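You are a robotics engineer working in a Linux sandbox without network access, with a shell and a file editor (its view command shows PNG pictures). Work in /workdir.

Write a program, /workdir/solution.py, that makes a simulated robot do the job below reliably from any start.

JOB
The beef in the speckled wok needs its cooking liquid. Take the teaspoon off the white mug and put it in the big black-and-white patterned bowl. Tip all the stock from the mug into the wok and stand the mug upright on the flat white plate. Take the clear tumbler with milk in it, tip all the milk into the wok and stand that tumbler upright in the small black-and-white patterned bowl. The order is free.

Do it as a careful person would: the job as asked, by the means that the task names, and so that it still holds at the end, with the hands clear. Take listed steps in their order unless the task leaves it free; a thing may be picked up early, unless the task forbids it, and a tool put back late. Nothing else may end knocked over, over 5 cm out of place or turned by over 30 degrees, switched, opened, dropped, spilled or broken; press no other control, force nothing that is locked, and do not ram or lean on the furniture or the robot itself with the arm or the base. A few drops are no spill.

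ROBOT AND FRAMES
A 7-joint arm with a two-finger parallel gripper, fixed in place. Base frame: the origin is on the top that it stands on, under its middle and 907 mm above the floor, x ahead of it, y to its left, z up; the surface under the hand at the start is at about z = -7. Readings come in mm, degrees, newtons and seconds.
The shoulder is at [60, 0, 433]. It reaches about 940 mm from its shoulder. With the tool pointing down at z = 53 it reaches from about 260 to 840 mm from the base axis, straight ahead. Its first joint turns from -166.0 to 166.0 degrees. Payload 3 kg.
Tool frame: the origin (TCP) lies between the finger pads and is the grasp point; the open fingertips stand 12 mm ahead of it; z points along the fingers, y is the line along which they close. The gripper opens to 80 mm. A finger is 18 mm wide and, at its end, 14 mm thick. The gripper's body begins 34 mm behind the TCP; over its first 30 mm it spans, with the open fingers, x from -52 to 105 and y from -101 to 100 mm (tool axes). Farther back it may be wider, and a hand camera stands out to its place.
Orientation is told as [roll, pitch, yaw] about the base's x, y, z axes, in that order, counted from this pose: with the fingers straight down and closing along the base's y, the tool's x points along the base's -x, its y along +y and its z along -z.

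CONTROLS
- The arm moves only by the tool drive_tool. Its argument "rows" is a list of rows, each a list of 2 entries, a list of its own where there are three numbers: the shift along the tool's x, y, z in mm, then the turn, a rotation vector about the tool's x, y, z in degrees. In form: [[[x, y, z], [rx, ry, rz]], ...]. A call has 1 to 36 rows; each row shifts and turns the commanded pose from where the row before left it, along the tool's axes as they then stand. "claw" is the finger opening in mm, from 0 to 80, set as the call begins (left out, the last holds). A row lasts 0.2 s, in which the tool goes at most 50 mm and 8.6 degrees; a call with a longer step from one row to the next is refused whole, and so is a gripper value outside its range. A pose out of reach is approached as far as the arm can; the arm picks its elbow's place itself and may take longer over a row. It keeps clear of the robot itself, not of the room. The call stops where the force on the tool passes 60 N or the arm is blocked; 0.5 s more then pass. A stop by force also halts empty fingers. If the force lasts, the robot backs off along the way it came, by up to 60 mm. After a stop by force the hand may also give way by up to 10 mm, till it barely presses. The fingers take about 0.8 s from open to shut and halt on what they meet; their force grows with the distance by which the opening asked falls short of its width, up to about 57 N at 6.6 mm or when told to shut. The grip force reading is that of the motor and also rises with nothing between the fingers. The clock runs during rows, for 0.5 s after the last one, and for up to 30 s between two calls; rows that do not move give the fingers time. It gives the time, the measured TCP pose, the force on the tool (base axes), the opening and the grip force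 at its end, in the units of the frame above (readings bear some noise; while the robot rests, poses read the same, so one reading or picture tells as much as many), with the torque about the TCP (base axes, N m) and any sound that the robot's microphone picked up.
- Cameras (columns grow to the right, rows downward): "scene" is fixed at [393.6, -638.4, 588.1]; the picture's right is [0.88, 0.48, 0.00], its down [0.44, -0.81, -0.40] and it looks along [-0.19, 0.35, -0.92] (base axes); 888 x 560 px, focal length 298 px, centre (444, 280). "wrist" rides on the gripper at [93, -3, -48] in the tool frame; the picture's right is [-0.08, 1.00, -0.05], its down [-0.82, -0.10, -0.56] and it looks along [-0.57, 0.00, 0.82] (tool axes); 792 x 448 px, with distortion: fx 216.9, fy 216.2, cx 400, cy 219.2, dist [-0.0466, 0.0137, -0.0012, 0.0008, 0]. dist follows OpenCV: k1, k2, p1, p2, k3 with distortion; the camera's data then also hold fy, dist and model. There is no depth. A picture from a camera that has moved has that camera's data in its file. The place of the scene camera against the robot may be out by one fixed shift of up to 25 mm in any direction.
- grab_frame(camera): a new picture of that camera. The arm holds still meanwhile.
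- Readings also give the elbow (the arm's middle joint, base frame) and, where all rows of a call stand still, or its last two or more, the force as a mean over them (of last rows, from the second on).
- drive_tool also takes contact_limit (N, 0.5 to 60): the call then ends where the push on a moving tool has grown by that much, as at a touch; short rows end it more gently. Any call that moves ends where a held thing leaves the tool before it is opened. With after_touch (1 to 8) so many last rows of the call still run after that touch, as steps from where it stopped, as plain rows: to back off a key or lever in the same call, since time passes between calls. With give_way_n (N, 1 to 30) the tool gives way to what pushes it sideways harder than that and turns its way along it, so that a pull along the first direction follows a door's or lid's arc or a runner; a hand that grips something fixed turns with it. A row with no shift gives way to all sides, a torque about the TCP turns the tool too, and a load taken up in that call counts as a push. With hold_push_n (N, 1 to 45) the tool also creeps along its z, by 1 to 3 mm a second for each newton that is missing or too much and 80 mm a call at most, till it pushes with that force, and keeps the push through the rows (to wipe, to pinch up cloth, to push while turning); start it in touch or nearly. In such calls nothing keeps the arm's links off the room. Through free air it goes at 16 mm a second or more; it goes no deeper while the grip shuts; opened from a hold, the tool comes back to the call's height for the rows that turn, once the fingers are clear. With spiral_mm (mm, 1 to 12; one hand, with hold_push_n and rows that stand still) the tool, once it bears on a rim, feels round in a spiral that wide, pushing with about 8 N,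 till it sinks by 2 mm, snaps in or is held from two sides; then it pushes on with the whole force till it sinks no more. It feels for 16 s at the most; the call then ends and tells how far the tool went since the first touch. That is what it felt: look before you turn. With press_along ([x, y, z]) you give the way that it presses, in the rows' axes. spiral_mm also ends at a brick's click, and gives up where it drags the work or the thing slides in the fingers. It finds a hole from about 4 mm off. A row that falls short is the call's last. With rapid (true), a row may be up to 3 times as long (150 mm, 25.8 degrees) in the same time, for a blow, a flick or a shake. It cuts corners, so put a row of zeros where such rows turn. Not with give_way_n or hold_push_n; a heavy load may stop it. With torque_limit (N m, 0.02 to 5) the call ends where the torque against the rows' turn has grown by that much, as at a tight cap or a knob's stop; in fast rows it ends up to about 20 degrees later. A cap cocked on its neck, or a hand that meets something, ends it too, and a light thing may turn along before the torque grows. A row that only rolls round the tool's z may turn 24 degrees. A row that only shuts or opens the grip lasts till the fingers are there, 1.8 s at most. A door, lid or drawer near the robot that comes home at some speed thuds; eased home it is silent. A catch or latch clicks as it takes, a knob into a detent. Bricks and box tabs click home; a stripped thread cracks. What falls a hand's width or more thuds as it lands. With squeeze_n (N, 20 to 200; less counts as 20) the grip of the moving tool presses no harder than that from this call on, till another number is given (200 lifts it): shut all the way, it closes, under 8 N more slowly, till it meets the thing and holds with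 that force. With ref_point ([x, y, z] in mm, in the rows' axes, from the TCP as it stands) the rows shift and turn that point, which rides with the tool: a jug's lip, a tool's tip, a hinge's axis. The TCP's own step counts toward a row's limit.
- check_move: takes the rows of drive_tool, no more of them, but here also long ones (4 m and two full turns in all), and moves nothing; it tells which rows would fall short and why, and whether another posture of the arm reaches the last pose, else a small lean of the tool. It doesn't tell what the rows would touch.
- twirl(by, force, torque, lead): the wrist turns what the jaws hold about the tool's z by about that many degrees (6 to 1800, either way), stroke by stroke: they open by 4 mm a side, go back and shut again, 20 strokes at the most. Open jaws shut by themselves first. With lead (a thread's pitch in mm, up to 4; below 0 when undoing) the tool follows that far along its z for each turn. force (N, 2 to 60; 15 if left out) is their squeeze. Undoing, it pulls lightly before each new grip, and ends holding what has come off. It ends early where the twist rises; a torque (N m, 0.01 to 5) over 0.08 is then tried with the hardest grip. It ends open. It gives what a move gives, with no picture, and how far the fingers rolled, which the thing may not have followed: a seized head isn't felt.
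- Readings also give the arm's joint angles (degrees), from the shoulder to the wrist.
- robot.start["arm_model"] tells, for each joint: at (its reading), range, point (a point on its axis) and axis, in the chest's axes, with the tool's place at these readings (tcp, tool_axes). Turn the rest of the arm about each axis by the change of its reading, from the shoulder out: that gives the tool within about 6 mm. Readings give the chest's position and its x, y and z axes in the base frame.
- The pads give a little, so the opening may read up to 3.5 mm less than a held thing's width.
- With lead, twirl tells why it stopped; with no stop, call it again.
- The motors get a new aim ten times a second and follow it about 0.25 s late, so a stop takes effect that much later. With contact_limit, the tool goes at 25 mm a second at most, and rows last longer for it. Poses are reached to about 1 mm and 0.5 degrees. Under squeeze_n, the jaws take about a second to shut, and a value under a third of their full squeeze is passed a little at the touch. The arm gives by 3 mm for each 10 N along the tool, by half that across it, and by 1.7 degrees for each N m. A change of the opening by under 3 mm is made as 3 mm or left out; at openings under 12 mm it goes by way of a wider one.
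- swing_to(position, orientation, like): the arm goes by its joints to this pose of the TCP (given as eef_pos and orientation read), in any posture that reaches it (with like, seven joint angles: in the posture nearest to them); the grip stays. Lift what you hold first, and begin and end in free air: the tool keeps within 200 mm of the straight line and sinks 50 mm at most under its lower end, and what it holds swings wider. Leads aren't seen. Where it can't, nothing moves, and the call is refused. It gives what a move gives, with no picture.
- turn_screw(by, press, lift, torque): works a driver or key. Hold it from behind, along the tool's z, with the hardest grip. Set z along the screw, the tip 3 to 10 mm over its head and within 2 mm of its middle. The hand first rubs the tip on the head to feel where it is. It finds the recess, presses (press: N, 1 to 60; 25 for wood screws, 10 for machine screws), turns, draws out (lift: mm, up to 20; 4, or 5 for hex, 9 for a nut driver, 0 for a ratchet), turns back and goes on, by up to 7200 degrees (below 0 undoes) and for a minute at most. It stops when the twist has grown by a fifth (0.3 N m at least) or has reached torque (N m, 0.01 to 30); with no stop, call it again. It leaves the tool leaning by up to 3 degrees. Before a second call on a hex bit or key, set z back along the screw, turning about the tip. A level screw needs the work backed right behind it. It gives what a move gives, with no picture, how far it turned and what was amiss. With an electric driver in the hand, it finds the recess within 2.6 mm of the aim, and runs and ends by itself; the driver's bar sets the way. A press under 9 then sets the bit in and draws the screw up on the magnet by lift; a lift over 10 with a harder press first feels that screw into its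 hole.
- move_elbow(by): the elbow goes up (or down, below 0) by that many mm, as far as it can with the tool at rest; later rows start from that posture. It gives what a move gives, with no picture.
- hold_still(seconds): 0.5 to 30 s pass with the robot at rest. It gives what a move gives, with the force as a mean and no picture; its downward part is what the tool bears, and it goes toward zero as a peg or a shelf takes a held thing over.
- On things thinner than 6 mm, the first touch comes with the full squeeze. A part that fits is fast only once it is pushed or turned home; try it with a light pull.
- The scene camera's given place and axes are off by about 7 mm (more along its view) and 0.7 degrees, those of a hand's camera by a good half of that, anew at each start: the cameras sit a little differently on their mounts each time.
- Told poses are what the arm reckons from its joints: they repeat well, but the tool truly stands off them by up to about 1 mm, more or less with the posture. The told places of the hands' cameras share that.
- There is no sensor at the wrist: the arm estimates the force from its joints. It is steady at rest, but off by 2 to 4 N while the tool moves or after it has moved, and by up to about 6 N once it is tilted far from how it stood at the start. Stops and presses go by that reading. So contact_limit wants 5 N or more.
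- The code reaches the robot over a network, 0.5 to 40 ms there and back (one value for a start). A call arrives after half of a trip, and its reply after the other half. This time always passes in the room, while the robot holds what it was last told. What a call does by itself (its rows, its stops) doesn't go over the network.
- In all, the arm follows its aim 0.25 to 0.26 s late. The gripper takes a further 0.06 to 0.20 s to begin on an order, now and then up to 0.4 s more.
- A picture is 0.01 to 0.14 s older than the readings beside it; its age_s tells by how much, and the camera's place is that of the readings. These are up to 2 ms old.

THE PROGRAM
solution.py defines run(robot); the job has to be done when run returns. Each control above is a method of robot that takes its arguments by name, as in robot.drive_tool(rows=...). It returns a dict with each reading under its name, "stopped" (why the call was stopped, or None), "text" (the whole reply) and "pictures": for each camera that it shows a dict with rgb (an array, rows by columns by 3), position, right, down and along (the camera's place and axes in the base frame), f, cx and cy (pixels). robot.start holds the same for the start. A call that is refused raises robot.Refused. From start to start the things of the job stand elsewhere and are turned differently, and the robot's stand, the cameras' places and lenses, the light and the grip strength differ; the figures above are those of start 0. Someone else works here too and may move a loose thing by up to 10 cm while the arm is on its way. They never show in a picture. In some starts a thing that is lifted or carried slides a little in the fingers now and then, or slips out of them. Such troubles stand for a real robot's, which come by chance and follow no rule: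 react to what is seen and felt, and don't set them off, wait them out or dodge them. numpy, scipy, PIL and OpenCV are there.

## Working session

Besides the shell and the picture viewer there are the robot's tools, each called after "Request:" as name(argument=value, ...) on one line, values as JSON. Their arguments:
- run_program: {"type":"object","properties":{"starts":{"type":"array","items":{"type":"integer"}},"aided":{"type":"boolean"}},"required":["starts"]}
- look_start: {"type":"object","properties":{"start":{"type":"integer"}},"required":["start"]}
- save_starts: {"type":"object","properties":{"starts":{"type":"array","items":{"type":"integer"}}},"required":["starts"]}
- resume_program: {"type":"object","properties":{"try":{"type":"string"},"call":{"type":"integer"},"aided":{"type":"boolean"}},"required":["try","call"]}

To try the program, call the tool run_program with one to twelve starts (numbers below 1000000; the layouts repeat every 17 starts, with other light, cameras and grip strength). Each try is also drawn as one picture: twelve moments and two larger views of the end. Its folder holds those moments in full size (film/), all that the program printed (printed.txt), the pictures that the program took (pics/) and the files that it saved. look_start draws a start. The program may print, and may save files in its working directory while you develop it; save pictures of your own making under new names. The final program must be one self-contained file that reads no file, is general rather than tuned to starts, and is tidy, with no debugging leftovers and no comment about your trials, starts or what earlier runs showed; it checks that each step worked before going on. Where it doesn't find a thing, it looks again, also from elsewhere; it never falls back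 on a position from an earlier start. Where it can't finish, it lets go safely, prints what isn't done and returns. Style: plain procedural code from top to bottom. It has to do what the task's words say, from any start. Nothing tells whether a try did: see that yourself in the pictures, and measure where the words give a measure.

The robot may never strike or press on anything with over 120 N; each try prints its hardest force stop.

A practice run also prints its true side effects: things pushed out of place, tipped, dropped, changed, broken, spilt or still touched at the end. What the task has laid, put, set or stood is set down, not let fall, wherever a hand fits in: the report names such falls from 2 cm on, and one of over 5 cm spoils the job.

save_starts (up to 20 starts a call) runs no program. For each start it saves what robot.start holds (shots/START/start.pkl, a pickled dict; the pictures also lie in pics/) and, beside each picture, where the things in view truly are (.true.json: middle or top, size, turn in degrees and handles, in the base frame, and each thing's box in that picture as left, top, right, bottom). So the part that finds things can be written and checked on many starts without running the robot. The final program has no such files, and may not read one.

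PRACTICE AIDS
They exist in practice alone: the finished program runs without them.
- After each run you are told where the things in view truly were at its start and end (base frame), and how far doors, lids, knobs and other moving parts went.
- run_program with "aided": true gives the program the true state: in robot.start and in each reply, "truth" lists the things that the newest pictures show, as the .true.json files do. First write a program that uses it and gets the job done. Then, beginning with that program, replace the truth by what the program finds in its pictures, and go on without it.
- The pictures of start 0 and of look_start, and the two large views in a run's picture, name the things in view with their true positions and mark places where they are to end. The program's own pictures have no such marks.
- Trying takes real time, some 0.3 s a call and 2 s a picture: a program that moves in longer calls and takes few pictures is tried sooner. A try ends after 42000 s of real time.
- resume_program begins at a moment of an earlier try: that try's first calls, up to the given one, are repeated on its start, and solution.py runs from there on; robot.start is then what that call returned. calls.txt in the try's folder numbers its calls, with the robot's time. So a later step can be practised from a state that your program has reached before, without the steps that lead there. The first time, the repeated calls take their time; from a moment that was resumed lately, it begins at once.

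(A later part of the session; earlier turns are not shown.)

View /workdir/runs/018_start26/film.png

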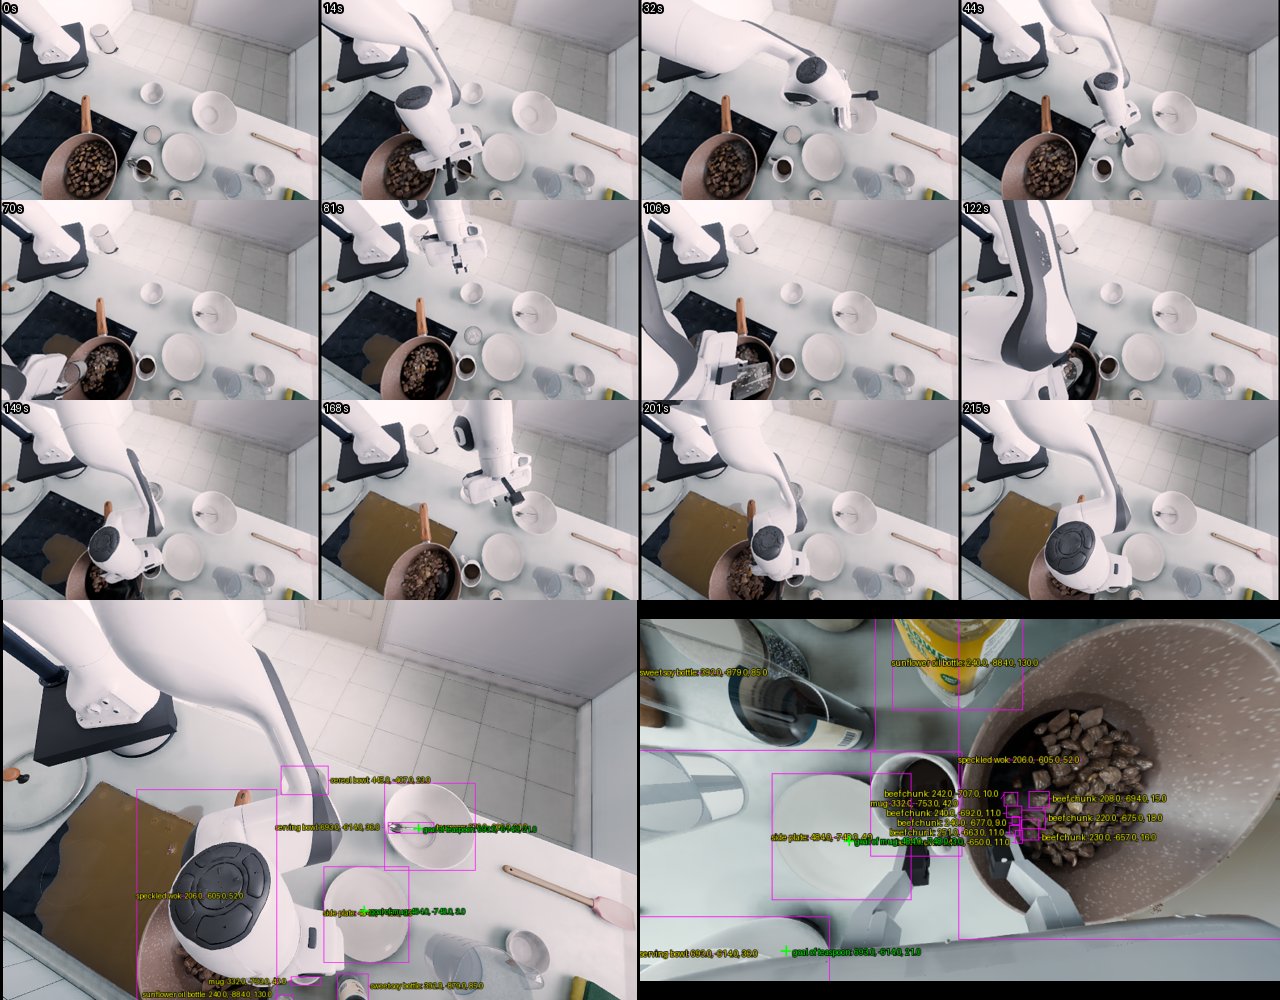

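```bash
cd /workdir/dev; wc -l src/*.py wrap.py; cat src/a_head.py src/b_arm.py src/c_move.py
```

```text
  103 src/a_head.py
  219 src/b_arm.py
   97 src/c_move.py
  142 src/d_pic.py
  118 src/e_find.py
  348 src/f_job.py
   30 wrap.py
 1057 total
"""Put the teaspoon in the big bowl, then empty the tumbler and the mug into the wok and set them down.

Everything is found with the wrist camera, which is first calibrated on the finger pads. Cups are
pinched at the rim. Each move is rehearsed on a model of the arm, to keep it off the cooker hood,
the wall and the things on the counter. Lengths are in mm and angles in degrees; a pose is a 4 x 4 matrix.
"""
from collections import namedtuple
from itertools import product
from types import SimpleNamespace

import cv2
import numpy as np
from scipy.optimize import least_squares
from scipy.sparse import csr_matrix
from scipy.sparse.csgraph import dijkstra
from scipy.spatial import cKDTree
from scipy.spatial.transform import Rotation

X, Y, UP = np.eye(3)
FINGERS_DOWN = np.diag([-1.0, 1.0, -1.0])
STILL = [[0, 0, 0], [0, 0, 0]]

# Usual outer radius of a vessel's rim, its height over the counter, the least match that counts as seeing it, and the
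# edges that it shows: each as its distance from the outside, and 1 or -1 where it gets brighter or darker outwards.
Vessel = namedtuple("Vessel", "radius height least edges")
VESSELS = {
    "wok": Vessel(144, 92, 0.38, [(0, 0), (3, 0)]),
    "big bowl": Vessel(105, 85, 0.55, [(0, 0)]),
    "plate": Vessel(100, 20, 0.55, [(0, 0)]),
    "small bowl": Vessel(63, 57, 0.52, [(0, 0)]),
    "tumbler": Vessel(39.5, 91, 0.45, [(0, 1), (3, -1)]),
    "mug": Vessel(39.5, 95, 0.35, [(0, 0), (3.6, 1)])}
# Where each cup is to stand, how far under that vessel's rim it will rest, and the radius of its foot.
Cup = namedtuple("Cup", "stand sunk foot")
CUPS = {"tumbler": Cup("small bowl", 45, 32.5), "mug": Cup("plate", 11, 36.5)}
# The teaspoon from the tip of its bowl to the end of its stem: place, half width, height of its edge.
SPOON = np.array([
    [-70, 1, 11], [-68, 5.5, 11], [-62, 10.5, 10.5], [-55, 13.5, 10], [-47, 14.5, 10], [-39, 13.5, 10], [-32, 11, 10],
    [-25, 5, 10.5], [-20, 2.7, 11.5], [-10, 2.3, 12.5], [10, 2.6, 7], [30, 2.9, 2], [45, 3.4, -0.5], [66, 4, -1],
    [70, 1, -1]])
HOB_HALF = (302, 185)
HOB_FROM_STAND = (317, -405, 0)  # roughly, in the hob's axes


class Trouble(Exception):
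    """A step cannot go on."""


# ---------------------------------------------------------------- geometry

def turn(axis, angle):
    return Rotation.from_rotvec(np.asarray(axis, float) * angle, degrees=True).as_matrix()


def heading(angle):
    angle = np.radians(angle)
    return np.stack([np.cos(angle), np.sin(angle), 0 * angle], -1)


def bearing(vector):
    return np.degrees(np.arctan2(vector[1], vector[0]))


def wrap(angle):
    return (angle + 180) % 360 - 180


def length(vectors):
    return np.linalg.norm(vectors, axis=-1)


def grid(*axes):
    return np.stack(np.meshgrid(*axes, indexing="ij"), -1).reshape(-1, len(axes)).astype(float)


def pose(position=(0, 0, 0), axes=np.eye(3)):
    result = np.eye(4)
    result[:3, :3], result[:3, 3] = axes, position
    return result


def placed(frame, points):
    return np.asarray(points, float) @ frame[:3, :3].T + frame[:3, 3]


def raised(frame, by):
    return pose(UP * by) @ frame


def tilt_of(frame):
    return np.degrees(np.arccos(np.clip(frame[2, 2], -1, 1)))


def leaning(direction, lean):
    """Tool axes whose fingers lean from straight down towards a direction, with the camera on top."""
    return turn(UP, direction) @ turn(Y, -lean) @ np.diag([1.0, -1.0, -1.0])


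def tool_pose(reading):
    axes = Rotation.from_euler("xyz", reading["orientation"], degrees=True).as_matrix() @ FINGERS_DOWN
    return pose(reading["eef_pos"], axes)


# ---------------------------------------------------------------- models of the arm and the room

# Balls that cover the links: a joint, two steps from it as (joint whose axis gives the way, length), radius.
LINK_BALLS = np.array(
    [[1, 2, along, 1, 0, 62] for along in (120, 180, 240)]
    + [[3, 2, 0, 3, aside, 62] for aside in (-62, 0, 62)]
    + [[5, 4, -back, 5, aside, radius] for back, aside, radius in (
        (320, 0, 62), (270, 0, 60), (220, 0, 60), (180, 50, 48), (140, 80, 35), (95, 88, 35), (50, 92, 38),
        (0, 80, 55), (0, 0, 58))])
# Balls that cover the hand and the fingers, in tool axes: x, y, z, radius.
HAND_BALLS = np.vstack([
    grid([-12, 12], np.linspace(-94, 94, 7), [-43], [9]), grid([0], [-70, -35, 0, 35, 70], [-80], [33]),
    grid([-34], [0], [-65, -95], [20]), grid([0], [-75, 75], [-125], [32]),
    grid([0], [0], [-130, -180, -240], [50]), [[100, 0, -60, 30]],
    grid([0], [-20, 20], [0], [14]), grid([0], [-35, 35], [-24], [14])])
# Balls that cover what is carried, in its own axes.
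SPOON_BALLS = grid(range(-15, 61, 15), [0], [5], [11])
CUP_BALLS = grid([-15, 15], [-15, 15], [-20, -55], [22])

# The room in the hob's axes (x along the counter, y towards its front): two corners, distance to keep.
ROOM = np.array([
    [-305, -400, 745, 305, 282, 1500, 55],      # cooker hood
    [-3000, -900, -50, 3000, -245, 2000, 30],   # wall
    [465, -400, 290, 1300, -105, 600, 30],      # shelf
    [-3000, -900, -100, 3000, 560, 0, 0],       # counter
    [-90, 70, 0, 125, 270, 112, 5],             # handle of the wok
    [410, -400, 0, 1300, -50, 280, 5],          # tall bottles along the wall
    [525, -400, 0, 1300, 25, 185, 0],           # bottles and jars before them
    [675, -400, 0, 1300, 280, 150, 5],          # measuring jug
    [-3000, -900, 0, -500, 900, 330, 20]], float)  # whatever stands behind the robot
# The robot's foot plate, column and mast, as upright posts in the base frame: top, radius.
STAND = [((-20, 0, 130), 270), ((60, 0, 330), 120), ((-185, 150, 1500), 45)]
LEAST_EASE = -22  # how far a move may eat into the distances to keep


def read_arm(start):
    model, origin, axes = start["arm_model"], np.array(start["chest position"]), np.array(start["chest axes"])
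    low, high = np.array(model["range"], float).T
    low[3] = max(low[3], 27)  # the arm is straight here
    joint_axes = np.array(model["axis"]) @ axes
    return SimpleNamespace(
        at=np.array(model["at"]), low=low, high=high, points=np.array(model["point"]) @ axes + origin,
        axes=joint_axes / length(joint_axes)[:, None],
        tool=pose(np.array(model["tcp"]) @ axes + origin, (np.array(model["tool_axes"]) @ axes).T))


def forward(arm, joints):
    """Tool poses, joint points and joint axes for rows of joint angles."""
    frames = np.tile(np.eye(4), (len(joints), 1, 1))
    rotation, shift = frames[:, :3, :3], frames[:, :3, 3]
    points, axes = [], []
    for point, axis, angle in zip(arm.points, arm.axes, np.radians(joints - arm.at).T[:, :, None, None]):
        points.append(rotation @ point + shift)
        axes.append(rotation @ axis)
        cross = np.cross(np.eye(3), axis)
        rotation[:] = rotation @ (np.eye(3) + np.sin(angle) * cross + (1 - np.cos(angle)) * (cross @ cross))
        shift[:] = points[-1] - rotation @ point
    return frames @ arm.tool, np.stack(points, 1), np.stack(axes, 1)


def solve(arm, goals, joints, rounds):
    """Move rows of joint angles to tool poses by the least joint motion, as the arm does; also give the miss."""
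    for _ in range(rounds):
        tool, points, axes = forward(arm, joints)
        twist = Rotation.from_matrix(goals[..., :3, :3] @ tool[:, :3, :3].transpose(0, 2, 1)).as_rotvec()
        error = np.hstack([(goals[..., :3, 3] - tool[:, :3, 3]) / 300, twist])
        if length(error).max() < 1e-3:
            break
        effect = np.concatenate([np.cross(axes, tool[:, None, :3, 3] - points) / 300, axes], 2)
        normal = effect.transpose(0, 2, 1) @ effect + 1e-3 * np.eye(6)
        step = np.degrees(effect @ np.linalg.solve(normal, error[..., None]))[..., 0]
        step *= 20 / np.maximum(np.abs(step).max(1, keepdims=True), 20)
        joints = np.clip(joints + step, arm.low, arm.high)
    return joints, 300 * length(error)


def clearance(job, joints, swinging=False):
    """Room to spare around each ball of the arm, beyond the distances to keep, for rows of joint angles."""
    tool, points, axes = forward(job.arm, joints)
    joint, first, along, second, aside, radii = LINK_BALLS.T
    hand, ignored = HAND_BALLS, set() if swinging else job.worked_on
    if job.load:
        balls = CUP_BALLS if job.load.name in CUPS else SPOON_BALLS
        hand = np.vstack([hand, np.c_[placed(np.linalg.inv(job.load.grip), balls[:, :3]), balls[:, 3]]])
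        ignored = ignored | {job.load.name}
    centres = np.concatenate([
        points[:, joint] + axes[:, first] * along[:, None] + axes[:, second] * aside[:, None],
        hand[:, :3] @ tool[:, :3, :3].transpose(0, 2, 1) + tool[:, None, :3, 3]], 1)
    local = placed(np.linalg.inv(job.hob), centres)
    outside = [(np.maximum(box[:3] - local, local - box[3:6]), box[6]) for box in ROOM]
    berth = 22 if swinging else 2
    for top, radius in [(rim.centre + UP * berth, rim.radius + berth) for name, rim in job.rims.items()
                        if name not in ignored] + job.posts:
        offset = centres - top
        outside.append((np.stack([length(offset[..., :2]) - radius, offset[..., 2]], -1), 0))
    gaps = np.min([length(np.maximum(by, 0)) + np.minimum(by.max(-1), 0) - keep for by, keep in outside], 0)
    return gaps - np.r_[radii, hand[:, 3]]


def ease(job, joints):
    """How comfortable postures are: below 0 they come too near an obstacle or the end of a joint."""
    to_end = np.minimum(joints - job.arm.low, job.arm.high - joints).min(1)
    spare = np.stack([clearance(job, joints).min(1), 2 * (to_end - 7)])
    return np.minimum(spare, 0).sum(0) + np.clip(spare, 0, 25).min(0)


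def between(first, second, share):
    """Poses part of the way along the straight lines between rows of poses."""
    twist = Rotation.from_matrix(second[:, :3, :3] @ first[:, :3, :3].transpose(0, 2, 1)).as_rotvec()
    result = first + (second - first) * share
    result[:, :3, :3] = Rotation.from_rotvec(twist * share).as_matrix() @ first[:, :3, :3]
    return result


def steps_between(first, second, shift, angle):
    """How many steps of at most this shift and angle lead from poses to others."""
    twist = Rotation.from_matrix(second[..., :3, :3] @ np.swapaxes(first[..., :3, :3], -1, -2)).magnitude()
    return 1 + int(max(np.max(np.degrees(twist)) / angle, np.max(length((second - first)[..., :3, 3])) / shift))


def rehearse(job, paths, joints):
    """The least ease met when each row of joint angles follows its path of tool poses."""
    least = np.full(len(joints), np.inf)
    for first, second in zip(paths.swapaxes(0, 1), paths.swapaxes(0, 1)[1:]):
        count = steps_between(first, second, 40, 12)
        for step in range(1, count + 1):
            moved, miss = solve(job.arm, between(first, second, step / count), joints, 4)
            whirl = np.maximum(np.abs(moved - joints).max(1) - 25, 0)
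            joints = moved
            least = np.minimum(least, ease(job, joints) - 10 * np.maximum(miss - 1.5, 0) - whirl)
    return least


def postures(job, goal):
    """Distinct sets of joint angles that put the tool at a pose."""
    side = bearing(goal[:3, 3] - job.arm.points[0])
    seeds = np.array([[side - 0.8 * swivel, 40, swivel, 110, forearm, 20, hand] for swivel, (forearm, hand)
                      in product(range(-90, 31, 10), ((-70, -110), (0, -170), (70, -200), (80, 80), (0, 0)))], float)
    joints, miss = solve(job.arm, goal, seeds, 40)
    joints = joints[miss < 0.5]
    return joints[np.unique(np.round(joints / 8), axis=0, return_index=True)[1]]


def swing_safety(job, starts, ends):
    """Least room to spare on swings between rows of joint angles; a part that starts too near has to draw away."""
    shares = np.linspace(0, 1, 17)[:, None, None] ** 1.3
    joints = starts + (ends - starts) * shares
    spare = clearance(job, joints.reshape(-1, 7), swinging=True).reshape(*joints.shape[:2], -1)
    owed = np.minimum(spare[0] + np.abs(joints - starts)[..., :4].max(2, keepdims=True), 0)
    track = forward(job.arm, joints.reshape(-1, 7))[0][:, :3, 3].reshape(len(shares), -1, 3)
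    bulge = length(track - track[0] - (track[-1] - track[0]) * shares).max(0)
    sag = np.minimum(track[0, :, 2], track[-1, :, 2]) - track[..., 2].min(0)
    return np.min([(spare - owed)[1:].min((0, 2)), 150 - bulge, 35 - sag], 0)


def cheapest_way(nodes, links, costs, first, last):
    """The nodes after the first on the cheapest way through a graph."""
    before = dijkstra(csr_matrix((costs, links), (len(nodes),) * 2), indices=first, return_predecessors=True)[1]
    way = []
    while last != first:
        way, last = [nodes[last]] + way, before[last]
    return way


def folded_way(job, start, end):
    """Postures with the elbow folded that lead round the hood from one posture towards another."""
    upper = grid(range(-152, 153, 8), range(-88, 89, 8), range(-152, 153, 8)) + job.random.uniform(-4, 4, 3)
    nodes = np.hstack([upper, np.tile(start[3:], (len(upper), 1))])
    nodes[:, 3] = job.random.uniform(159, 168)
    nodes[:, 5] = np.maximum(20 - upper[:, 1] * np.cos(np.radians(upper[:, 2])), -20)
    toll = 1 + np.exp(-np.clip(clearance(job, nodes, swinging=True).min(1), -150, 50) / 6)
    tree = cKDTree(upper)
    pairs = tree.query_pairs(14, output_type="ndarray")
    one, other = links = np.vstack([pairs, pairs[:, ::-1]]).T
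    return cheapest_way(nodes, links, length(upper[one] - upper[other]) * toll[other],
                        *tree.query([start[:3], end[:3]])[1])


def route(job, end):
    """Joint angles to swing through on the way to a posture, and the room to spare on that way."""
    start = np.array(job.now["joint angles"])
    enough = min(clearance(job, end[None], swinging=True).min(), 0) - 5
    best = ([end], swing_safety(job, start[None], end)[0])
    if best[1] < enough:
        stops = start + (end - start) * job.random.uniform(0.1, 0.9, (900, 1))
        stops += job.random.normal(size=stops.shape) * job.random.uniform(3, 13, (900, 1)) * [2, 1.4, 2, 1.4, 1.5, 1, 2]
        stops = np.clip(stops, job.arm.low + 10, job.arm.high - 14)
        stops = stops[np.argsort(-np.minimum(clearance(job, stops, swinging=True).min(1), 10), kind="stable")[:250]]
        safety = np.minimum(swing_safety(job, start[None], stops), swing_safety(job, stops, end))
        places = forward(job.arm, np.vstack([start, end, stops]))[0][:, :3, 3]
        detour = length(places[2:] - places[0]) + length(places[2:] - places[1])
        detour += length(stops - start) + length(stops - end)
        pick = np.argmax(np.minimum(safety, 5) - 0.03 * detour)
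        best = max(best, ([stops[pick], end], safety[pick]), key=lambda way: way[1])
    if best[1] < enough:
        folded = folded_way(job, start, end)[::-2][::-1]
        unfolding = [np.r_[stop[:3], (stop[3:] + end[3:]) / 2] for stop in folded[-6:]]
        nodes = np.array([start, *folded, *unfolding, end])
        one, other = links = np.triu_indices(len(nodes), 1)
        costs = 1 + (np.minimum(swing_safety(job, nodes[one], nodes[other]), 0) / 8) ** 2
        stops = cheapest_way(nodes, links, costs, 0, len(nodes) - 1)
        safety = swing_safety(job, np.array([start] + stops[:-1]), np.array(stops)).min()
        best = max(best, (stops, safety), key=lambda way: way[1])
    return best


def way_out(job):
    """A posture close by that takes every part of the arm that is near the hood straight away from it."""
    start = np.array([job.now["joint angles"]])
    steps = job.random.normal(size=(3000, 7)) * [1, 1, 1, 1, 0, 0, 0]
    steps *= 25 / length(steps)[:, None]
    steps = steps[((start + steps > job.arm.low + 10) & (start + steps < job.arm.high - 12)).all(1)]
    before = clearance(job, start)
    gains = [((clearance(job, start + steps * share) - before) / share + 2 * np.maximum(before, 0)).min(1)
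             for share in (0.1, 1)]
    heights = forward(job.arm, start + steps)[0][:, 2, 3]
    return (start + steps)[np.argmax(np.min(gains + [heights - 220], 0))]


# ---------------------------------------------------------------- moving

def drive(job, goals, shift=35, angle=7, **options):
    """Take the tool along straight lines through poses, by at most shift and angle a row; False if stopped."""
    rows, at = [], tool_pose(job.now)
    for goal in goals:
        count = steps_between(at, goal, shift, angle)
        twist = Rotation.from_matrix(at[:3, :3].T @ goal[:3, :3]).as_rotvec(degrees=True) / count
        for step in range(count):
            axes = at[:3, :3] @ turn(twist, step)
            rows.append([(axes.T @ (goal - at)[:3, 3] / count).tolist(), twist.tolist()])
        at = goal
    for first in range(0, len(rows), 36):
        job.now = job.robot.drive_tool(rows=rows[first:first + 36], **options)
        if job.now["stopped"]:
            return False
    return True


def move(job, goals, shift=35, angle=7, **options):
    if not drive(job, goals, shift, angle, **options):
        raise Trouble("the arm was stopped on its way")


def set_claw(job, opening, **options):
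    job.now = job.robot.drive_tool(rows=[STILL] * 2, claw=opening, **options)


def swing_straight(job, end):
    """Go to a posture by turning all joints evenly; where that is refused, lead the tool along the same track."""
    joints = np.array([job.now["joint angles"]])
    track = forward(job.arm, np.linspace(joints[0], end, 12))[0]
    angles = Rotation.from_matrix(track[-1, :3, :3] @ FINGERS_DOWN).as_euler("xyz", degrees=True)
    try:
        job.now = job.robot.swing_to(position=track[-1, :3, 3].tolist(), orientation=angles.tolist(), like=end.tolist())
    except job.robot.Refused:
        if rehearse(job, track[None], joints)[0] > LEAST_EASE:
            drive(job, track[1:], 35, 8.4)
    if job.now["stopped"]:
        raise Trouble("the arm was stopped on its way")
    return np.abs(end - job.now["joint angles"]).max() < 15


def swing(job, end):
    """Go to a posture through free air."""
    for attempt in range(8):
        stops, safety = route(job, end)
        if safety > LEAST_EASE - 2 * attempt and all(swing_straight(job, stop) for stop in stops):
            return
    raise Trouble("there is no clear way for the arm")


def merit(eases):
    return eases + 2 * np.minimum(eases, 0)


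def choose(job, paths, costs):
    """The best of several paths of tool poses: its number, the posture to begin it in, and its ease."""
    known, numbers, joints = {}, [], []
    for number, path in enumerate(paths):
        key = path[0].tobytes()
        if key not in known:
            known[key] = postures(job, path[0])
        numbers += [number] * len(known[key])
        joints += list(known[key])
    if not numbers:
        return 0, None, -np.inf
    numbers, joints = np.array(numbers), np.array(joints)
    first_ease = ease(job, joints)
    keep = first_ease >= min(first_ease.max() - 15, 0)
    numbers, joints = numbers[keep], joints[keep]
    eases = rehearse(job, np.array(paths)[numbers], joints)
    best = np.argmax(merit(eases) - np.array(costs)[numbers] - 0.05 * length(joints - job.now["joint angles"]))
    return numbers[best], joints[best], eases[best]


def begin_best(job, paths, costs=0, may_swing=True):
    """Go to the beginning of the best of several paths, in a straight line if that is comfortable; give its number."""
    here, costs = tool_pose(job.now), np.zeros(len(paths)) + costs
    eases = rehearse(job, np.array([[here, *path] for path in paths]),
                     np.tile(job.now["joint angles"], (len(paths), 1)))
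    number = np.argmax(merit(eases) - costs)
    least, posture = eases[number], None
    if may_swing and merit(least) - costs[number] < 3:
        other = choose(job, paths, costs)
        if merit(other[2]) - costs[other[0]] > merit(least) - costs[number] + 6:
            number, posture, least = other
    TRACE("best", number, "of", len(paths), "ease", int(least), "cost", int(costs[number]), posture)
    if least < LEAST_EASE:
        raise Trouble("the arm has no room for a move")
    if posture is None:
        move(job, paths[number][:1])
    else:
        swing(job, posture)
    return number
```

```bash
cd /workdir/dev; cat src/f_job.py
```

```text
# ---------------------------------------------------------------- looking round

# Places to look down from, in the hob's axes: x, y, z, direction and lean of the fingers.
LOOKOUTS = [(250, 400, 240, -55, 28), (430, 340, 240, -45, 35), (330, 160, 220, -55, 32),
            (200, 220, 260, -70, 25), (460, 240, 250, -40, 38), (360, 450, 270, -50, 30)]


def lookouts(job, first):
    return [job.hob @ pose(place[:3], leaning(*place[3:])) for place in LOOKOUTS[first:first + 3]]


def get_clear(job):
    """Calibrate the wrist camera, find out how the room lies, and draw the arm away from the hood."""
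    pics = job.now["pictures"]
    job.camera = np.linalg.inv(tool_pose(job.now)) @ camera_pose(pics["wrist"])
    job.camera_shift, _ = camera_shift([calibrated(job, pics["wrist"])])
    job.hob_pics = [calibrated(job, pics["wrist"]), pics["scene"]]
    job.hob, _ = find_hob(job, job.hob_pics)
    swing_straight(job, way_out(job))


def survey(job):
    """Find the vessels and the height of the counter, from more places if one of them does not show."""
    job.rims = {name: rim for name, rim in job.rims.items() if name in job.settled}
    job.worked_on, job.posts = set(), STAND + [(placed(job.hob, [400, 200, 130]), 420)]
    for first in (0, 3):
        places = lookouts(job, first)
        begin_best(job, [places])
        pics = [look(job)]
        for place in places[1:]:
            move(job, [place], 45)
            pics.append(look(job))
        job.hob, _ = find_hob(job, job.hob_pics + pics)
        for name, kind in VESSELS.items():
            if name not in job.rims:
                find_rim(job, name, pics, placed(job.hob, [370, 220, kind.height]), 480, rise=6)
        if len(job.rims) == len(VESSELS):
            break
    else:
        raise Trouble("I cannot find the " + " or the ".join(VESSELS.keys() - job.rims.keys()))
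    job.counter = job.hob[2, 3] = np.median([rim.centre[2] - VESSELS[name].height for name, rim in job.rims.items()])
    for name, rim in job.rims.items():
        rim.centre[2] = (rim.centre[2] + rim_height(job, name, rim.centre)) / 2
    turns = np.arange(0, 360, 4)
    job.handle = turns[match(pics, handle_outline(), spread_around(job.rims["mug"].centre, 0, 1, turns), 1.5).argmax()]
    job.posts = STAND


def on_stand(job, name, place):
    stand = job.rims[CUPS[name].stand]
    return length((place - stand.centre)[:2]) < 0.4 * stand.radius


def rim_height(job, name, place):
    """How high the rim of a vessel lies when it stands at a place."""
    floor = job.counter
    if name in CUPS and on_stand(job, name, place):
        floor = job.rims[CUPS[name].stand].centre[2] - CUPS[name].sunk
    return floor + VESSELS[name].height * job.rims[name].radius / VESSELS[name].radius


def outward(job, point):
    return bearing(point - job.arm.points[0])


def palm_height(lean):
    """How far the lower edge of the palm lies over the TCP."""
    return heading(lean) @ [34, -21, 0]


def viewpoint(grip):
    """Where the camera has a clear view of what is to be gripped."""
    return raised(grip @ pose([-15, 0, -55]), 25)


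def holding(job):
    return job.now["opening"] > 1.2 and job.now["gripper_force"] > 8


def pick_up(job, name, place, grip):
    """Shut the fingers on a thing at a place and lift it a little; grip is the tool's pose in the thing's axes."""
    set_claw(job, 0)
    job.load = SimpleNamespace(name=name, origin=place, grip=grip)
    if holding(job):
        move(job, [raised(place @ grip, 25)], 8)
    if not holding(job):
        raise Trouble(f"the {name} is not in the fingers")


def release(job):
    set_claw(job, min(job.now["opening"] + (20 if job.load.name in CUPS else 8), 80))
    job.load = None


# ---------------------------------------------------------------- the teaspoon

def find_spoon(job, pic):
    frames = spread_around(job.rims["mug"].centre, 30, 5, range(0, 360, 6))
    spoon, scale, score = search(job, [pic], spoon_outline(), frames, [4, 3, 0, 0, 0, 4, 2], 5)
    TRACE("spoon", spoon[:3, 3], int(bearing(spoon[:3, 0])), "%.3f %.2f" % (scale, score))
    if score < 0.45:
        raise Trouble("the teaspoon is not to be seen")
    return spoon


def take_spoon(job):
    """Grip the spoon across its bowl and lift it."""
    job.worked_on = {"mug"}
    centre = job.rims["mug"].centre
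    begin_best(job, [[viewpoint(pose(centre, leaning(outward(job, centre) + by, 35)))] for by in (-20, 0, 20)])
    pic = look(job)
    drift_of(job, "mug", pic)
    for _ in range(4):
        spoon = find_spoon(job, pic)
        grips = [pose([-48, 0, 10.5], leaning(0, lean)) for lean in (45, 37, 28)]
        paths = [[raised(spoon @ grip, by) for by in (45, 0, 75)] for grip in grips]
        grip = grips[begin_best(job, paths, [0, 10, 24])]
        pic = look(job)
        if drift_of(job, "mug", pic) > 10:
            continue
        spoon = find_spoon(job, pic)
        if drive(job, [spoon @ grip], claw=50, contact_limit=8) and drift_of(job, "mug", look(job)) < 5:
            pick_up(job, "teaspoon", spoon, grip)
            move(job, [raised(spoon @ grip, 75)], 20)
            return
        move(job, [raised(spoon @ grip, 60)], 15)
        pic = look(job)
        drift_of(job, "mug", pic)
    raise Trouble("I cannot get hold of the teaspoon")


def laying_pose(job, direction):
    """Where the tool holds the spoon aslant in the big bowl, its free end on the bottom."""
    bowl = job.rims["big bowl"]
    ends = placed(np.linalg.inv(job.load.grip), [[-70, 0, 6], [-47, 0, 0], [70, 0, -2]])
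    for lean in range(45, 9, -1):
        tool = pose(bowl.centre - heading(direction) * 0.63 * bowl.radius + UP * (5 - palm_height(lean)),
                    leaning(direction, lean))
        if placed(tool, ends)[:, 2].min() < job.counter + 16:
            break
    return tool


def laying_paths(job):
    paths = []
    for direction in outward(job, job.rims["big bowl"].centre) + np.array([-40, -20, 0, 20, 40, 60]):
        lay = laying_pose(job, direction)
        paths.append([pose(lay[:3, 3] + UP * 95, leaning(direction, 38)), raised(lay, 35), lay])
    return paths


def move_spoon(job):
    take_spoon(job)
    job.worked_on = {"big bowl"}
    for _ in range(4):
        number = begin_best(job, laying_paths(job))
        if drift_of(job, "big bowl", look(job)) < 15:
            break
    above, near, lay = laying_paths(job)[number]
    move(job, [near, raised(lay, 15)], 20, 5)
    drive(job, [lay], 3, contact_limit=6)
    spoon = raised(lay @ np.linalg.inv(job.load.grip), -15)
    release(job)
    move(job, [near, above], 20)
    frames = varied(spoon, grid(range(-10, 31, 5), range(-20, 21, 4), [0], [0], [-8], range(-30, 31, 6), [0]))
    found, _, score = search(job, [look(job)], spoon_outline(), frames, [4, 3, 5, 0, 6, 4, 0])
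    TRACE("laid", found[:3, 3], "%.2f" % score)


# ---------------------------------------------------------------- the cups

# Stages of pouring: the cup's tilt, the height of its lip over the wok's rim, the share done of its turn to the mouth.
POURING = [(0, 123, 0.6), (55, 93, 0.8), (75, 68, 0.9), (95, 50, 1), (115, 58, 1)]


def pouring_poses(job, name, direction, mouth):
    """Poses of a cup, which was lifted facing a direction, that tip it over the wok towards mouth."""
    spot = job.rims["wok"].centre - heading(mouth) * 25 + job.hob[:3, 1] * 15
    return np.array([pose(spot + UP * height, turn(UP, direction + (mouth - direction) * share) @ turn(Y, tilt))
                     @ pose(-X * job.rims[name].radius) for tilt, height, share in POURING])


def at_carrying_height(job, cup):
    return raised(cup, job.rims["wok"].centre[2] + POURING[0][1] - cup[2, 3])


def mouths(job, direction):
    return direction + wrap(bearing(job.hob[:3, 0]) + np.array([-170, -140, 70]) - direction)


def take_cup(job, name):
    """Pinch a cup's rim in a way that also lets it be poured, and lift it."""
    job.worked_on = {name, "wok"}
    flare = np.degrees((VESSELS[name].radius - CUPS[name].foot) / VESSELS[name].height)
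    for _ in range(4):
        rim = job.rims[name]
        options, paths, costs = [], [], []
        for side, by, lean in product((1, -1), (-40, -20, 0, 20), (25, 35)):
            direction = outward(job, rim.centre) + by
            if name == "mug" and abs(wrap(direction + 90 * side - job.handle)) < 50:
                continue
            cup = pose(rim.centre, turn(UP, direction))
            grip = pose([0, side * (rim.radius - 4), 5 - palm_height(lean)], turn(X, -side * flare) @ leaning(0, lean))
            lifting = [viewpoint(cup @ grip), cup @ grip, at_carrying_height(job, cup) @ grip]
            for mouth in mouths(job, direction):
                options.append((direction, grip))
                paths.append(lifting if name in job.emptied else [*lifting, *pouring_poses(job, name, direction, mouth) @ grip])
                costs.append(1.5 * (lean - 25))
        direction, grip = options[begin_best(job, paths, costs)]
        if drift_of(job, name, look(job)) > 15:
            continue
        cup = pose(job.rims[name].centre, turn(UP, direction))
        move(job, [raised(cup @ grip, 24 - grip[2, 3])], 15, claw=32)
        if drive(job, [cup @ grip], contact_limit=8) and find_rim(job, name, [look(job)], cup[:3, 3], 0):
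            if length(job.rims[name].centre - cup[:3, 3]) < 5:
                pick_up(job, name, cup, grip)
                return
        move(job, [raised(cup @ grip, 45), viewpoint(cup @ grip)], 15)
    raise Trouble(f"I cannot get hold of the {name}")


def look_at_load(job):
    """Note how the cup sits in the fingers now, and give a picture without the part that the cup hides."""
    name, pic = job.load.name, look(job)
    pivot = pose(job.load.grip[:3, 3])
    cup = pic["tool"] @ np.linalg.inv(job.load.grip)
    shape = cup_outline(name, placed(np.linalg.inv(cup), pic["position"]))
    shape[:, :3] -= pivot[:3, 3]
    frames = varied(cup @ pivot, grid([0], [0], range(-12, 7, 2), [0], range(-36, 37, 3), [0], [0]))
    frame, _, score = search(job, [pic], shape, frames, [3, 1, 3, 2, 5, 0, 1])
    TRACE("in hand", "%.2f" % score, (np.linalg.inv(cup @ pivot) @ frame)[:3, 3], Rotation.from_matrix((np.linalg.inv(cup) @ frame)[:3, :3]).as_rotvec(degrees=True)[:2])
    if not holding(job):
        raise Trouble(f"the {name} is not in the fingers")
    if score > 0.35:
        cup = frame @ np.linalg.inv(pivot)
        job.load.grip = np.linalg.inv(cup) @ pic["tool"]
    ring = heading(np.arange(0, 360, 20)) * (job.rims[name].radius + 3)
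    corners = project(pic, placed(cup, np.vstack([ring, ring - UP * VESSELS[name].height])))[0]
    cv2.fillConvexPoly(pic["clear"], cv2.convexHull(corners.astype(np.int32)), 0)
    return pic


def lift_load(job):
    """Bring what is held level and to the height at which it clears all vessels; give the direction it faces."""
    thing = tool_pose(job.now) @ np.linalg.inv(job.load.grip)
    direction = bearing(thing[:3, 1]) - 90
    move(job, [at_carrying_height(job, pose(thing[:3, 3], turn(UP, direction))) @ job.load.grip], 20, 5)
    return direction


def pour(job, name):
    job.worked_on = {"wok"}
    direction = lift_load(job)
    for _ in range(4):
        plans = [pouring_poses(job, name, direction, mouth) @ job.load.grip for mouth in mouths(job, direction)]
        mouth = mouths(job, direction)[begin_best(job, plans, may_swing=False)]
        if drift_of(job, "wok", look_at_load(job)) < 15:
            break
    stages = pouring_poses(job, name, direction, mouth)
    move(job, stages[:2] @ job.load.grip, 25, 6)
    look_at_load(job)
    move(job, stages[2:] @ job.load.grip, 12, 3.2)
    for _ in range(3):
        job.now = job.robot.hold_still(seconds=2)
        look_at_load(job)
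        if tilt_of(tool_pose(job.now) @ np.linalg.inv(job.load.grip)) > 105:
            job.emptied.add(name)
            break
        begin_best(job, [stages[-1:] @ job.load.grip], may_swing=False)
    move(job, stages[1::-1] @ job.load.grip, 35, 8)
    if name not in job.emptied:
        raise Trouble(f"the {name} does not tip far enough")


def stand_cup(job, name):
    stand, sunk, _ = CUPS[name]
    job.worked_on = {name, stand}
    lift_load(job)

    def resting(direction):
        centre = job.rims[stand].centre
        return pose([*centre[:2], rim_height(job, name, centre)], turn(UP, direction))

    for _ in range(4):
        directions = outward(job, job.rims[stand].centre) + np.arange(-90, 31, 15)
        aside = pose([-45, -0.5 * job.load.grip[1, 3], 0])
        paths = [[at_carrying_height(job, cup) @ aside, raised(cup, sunk + 25), raised(cup, -5)] @ job.load.grip
                 for cup in map(resting, directions)]
        direction = directions[begin_best(job, paths)]
        if drift_of(job, stand, look_at_load(job)) < 15:
            break
    move(job, [raised(resting(direction), by) for by in (sunk + 25, 20)] @ job.load.grip, 20)
    pic = look_at_load(job)
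    find_rim(job, stand, [pic], job.rims[stand].centre, 0)
    rest = resting(direction) @ job.load.grip
    move(job, [raised(rest, 12)], 6, 3)
    if drive(job, [raised(rest, -12)], 2, contact_limit=6):
        raise Trouble(f"nothing bears the {name}")
    job.rims[name].centre = (tool_pose(job.now) @ np.linalg.inv(job.load.grip))[:3, 3]
    release(job)
    move(job, [raised(rest, 45), viewpoint(rest)], 15)
    pic = look(job)
    drift_of(job, name, pic)
    find_rim(job, stand, [pic], job.rims[stand].centre, 0)
    job.settled |= {name, stand}


def move_cup(job, name):
    take_cup(job, name)
    if name not in job.emptied:
        pour(job, name)
    stand_cup(job, name)


# ---------------------------------------------------------------- the whole job

def back_off(job):
    """Put what is still held back where it came from, and draw the hand away."""
    if job.load and holding(job):
        lift_load(job)
        home = job.load.origin
        drive(job, [at_carrying_height(job, home), raised(home, 15)] @ job.load.grip, 25, 6)
        drive(job, [raised(tool_pose(job.now), -250)], 3, contact_limit=6)
    if job.load:
        release(job)
    here = tool_pose(job.now)
    drive(job, [raised(here, max(job.counter + 160 - here[2, 3], 0))], 15)


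def run(robot):
    job = SimpleNamespace(robot=robot, arm=read_arm(robot.start), now=robot.start, counter=-6, rims={}, posts=STAND,
                          worked_on=set(), emptied=set(), settled=set(), load=None, camera_shift=np.zeros(3),
                          random=np.random.default_rng(0))
    get_clear(job)
    for _ in range(3):
        try:
            survey(job)
            if "teaspoon" not in job.settled:
                move_spoon(job)
                job.settled.add("teaspoon")
            for name in CUPS:
                if name not in job.settled:
                    move_cup(job, name)
            break
        except Trouble as trouble:
            print("Trouble:", trouble)
            TRACE("TROUBLE", trouble)
            back_off(job)
```

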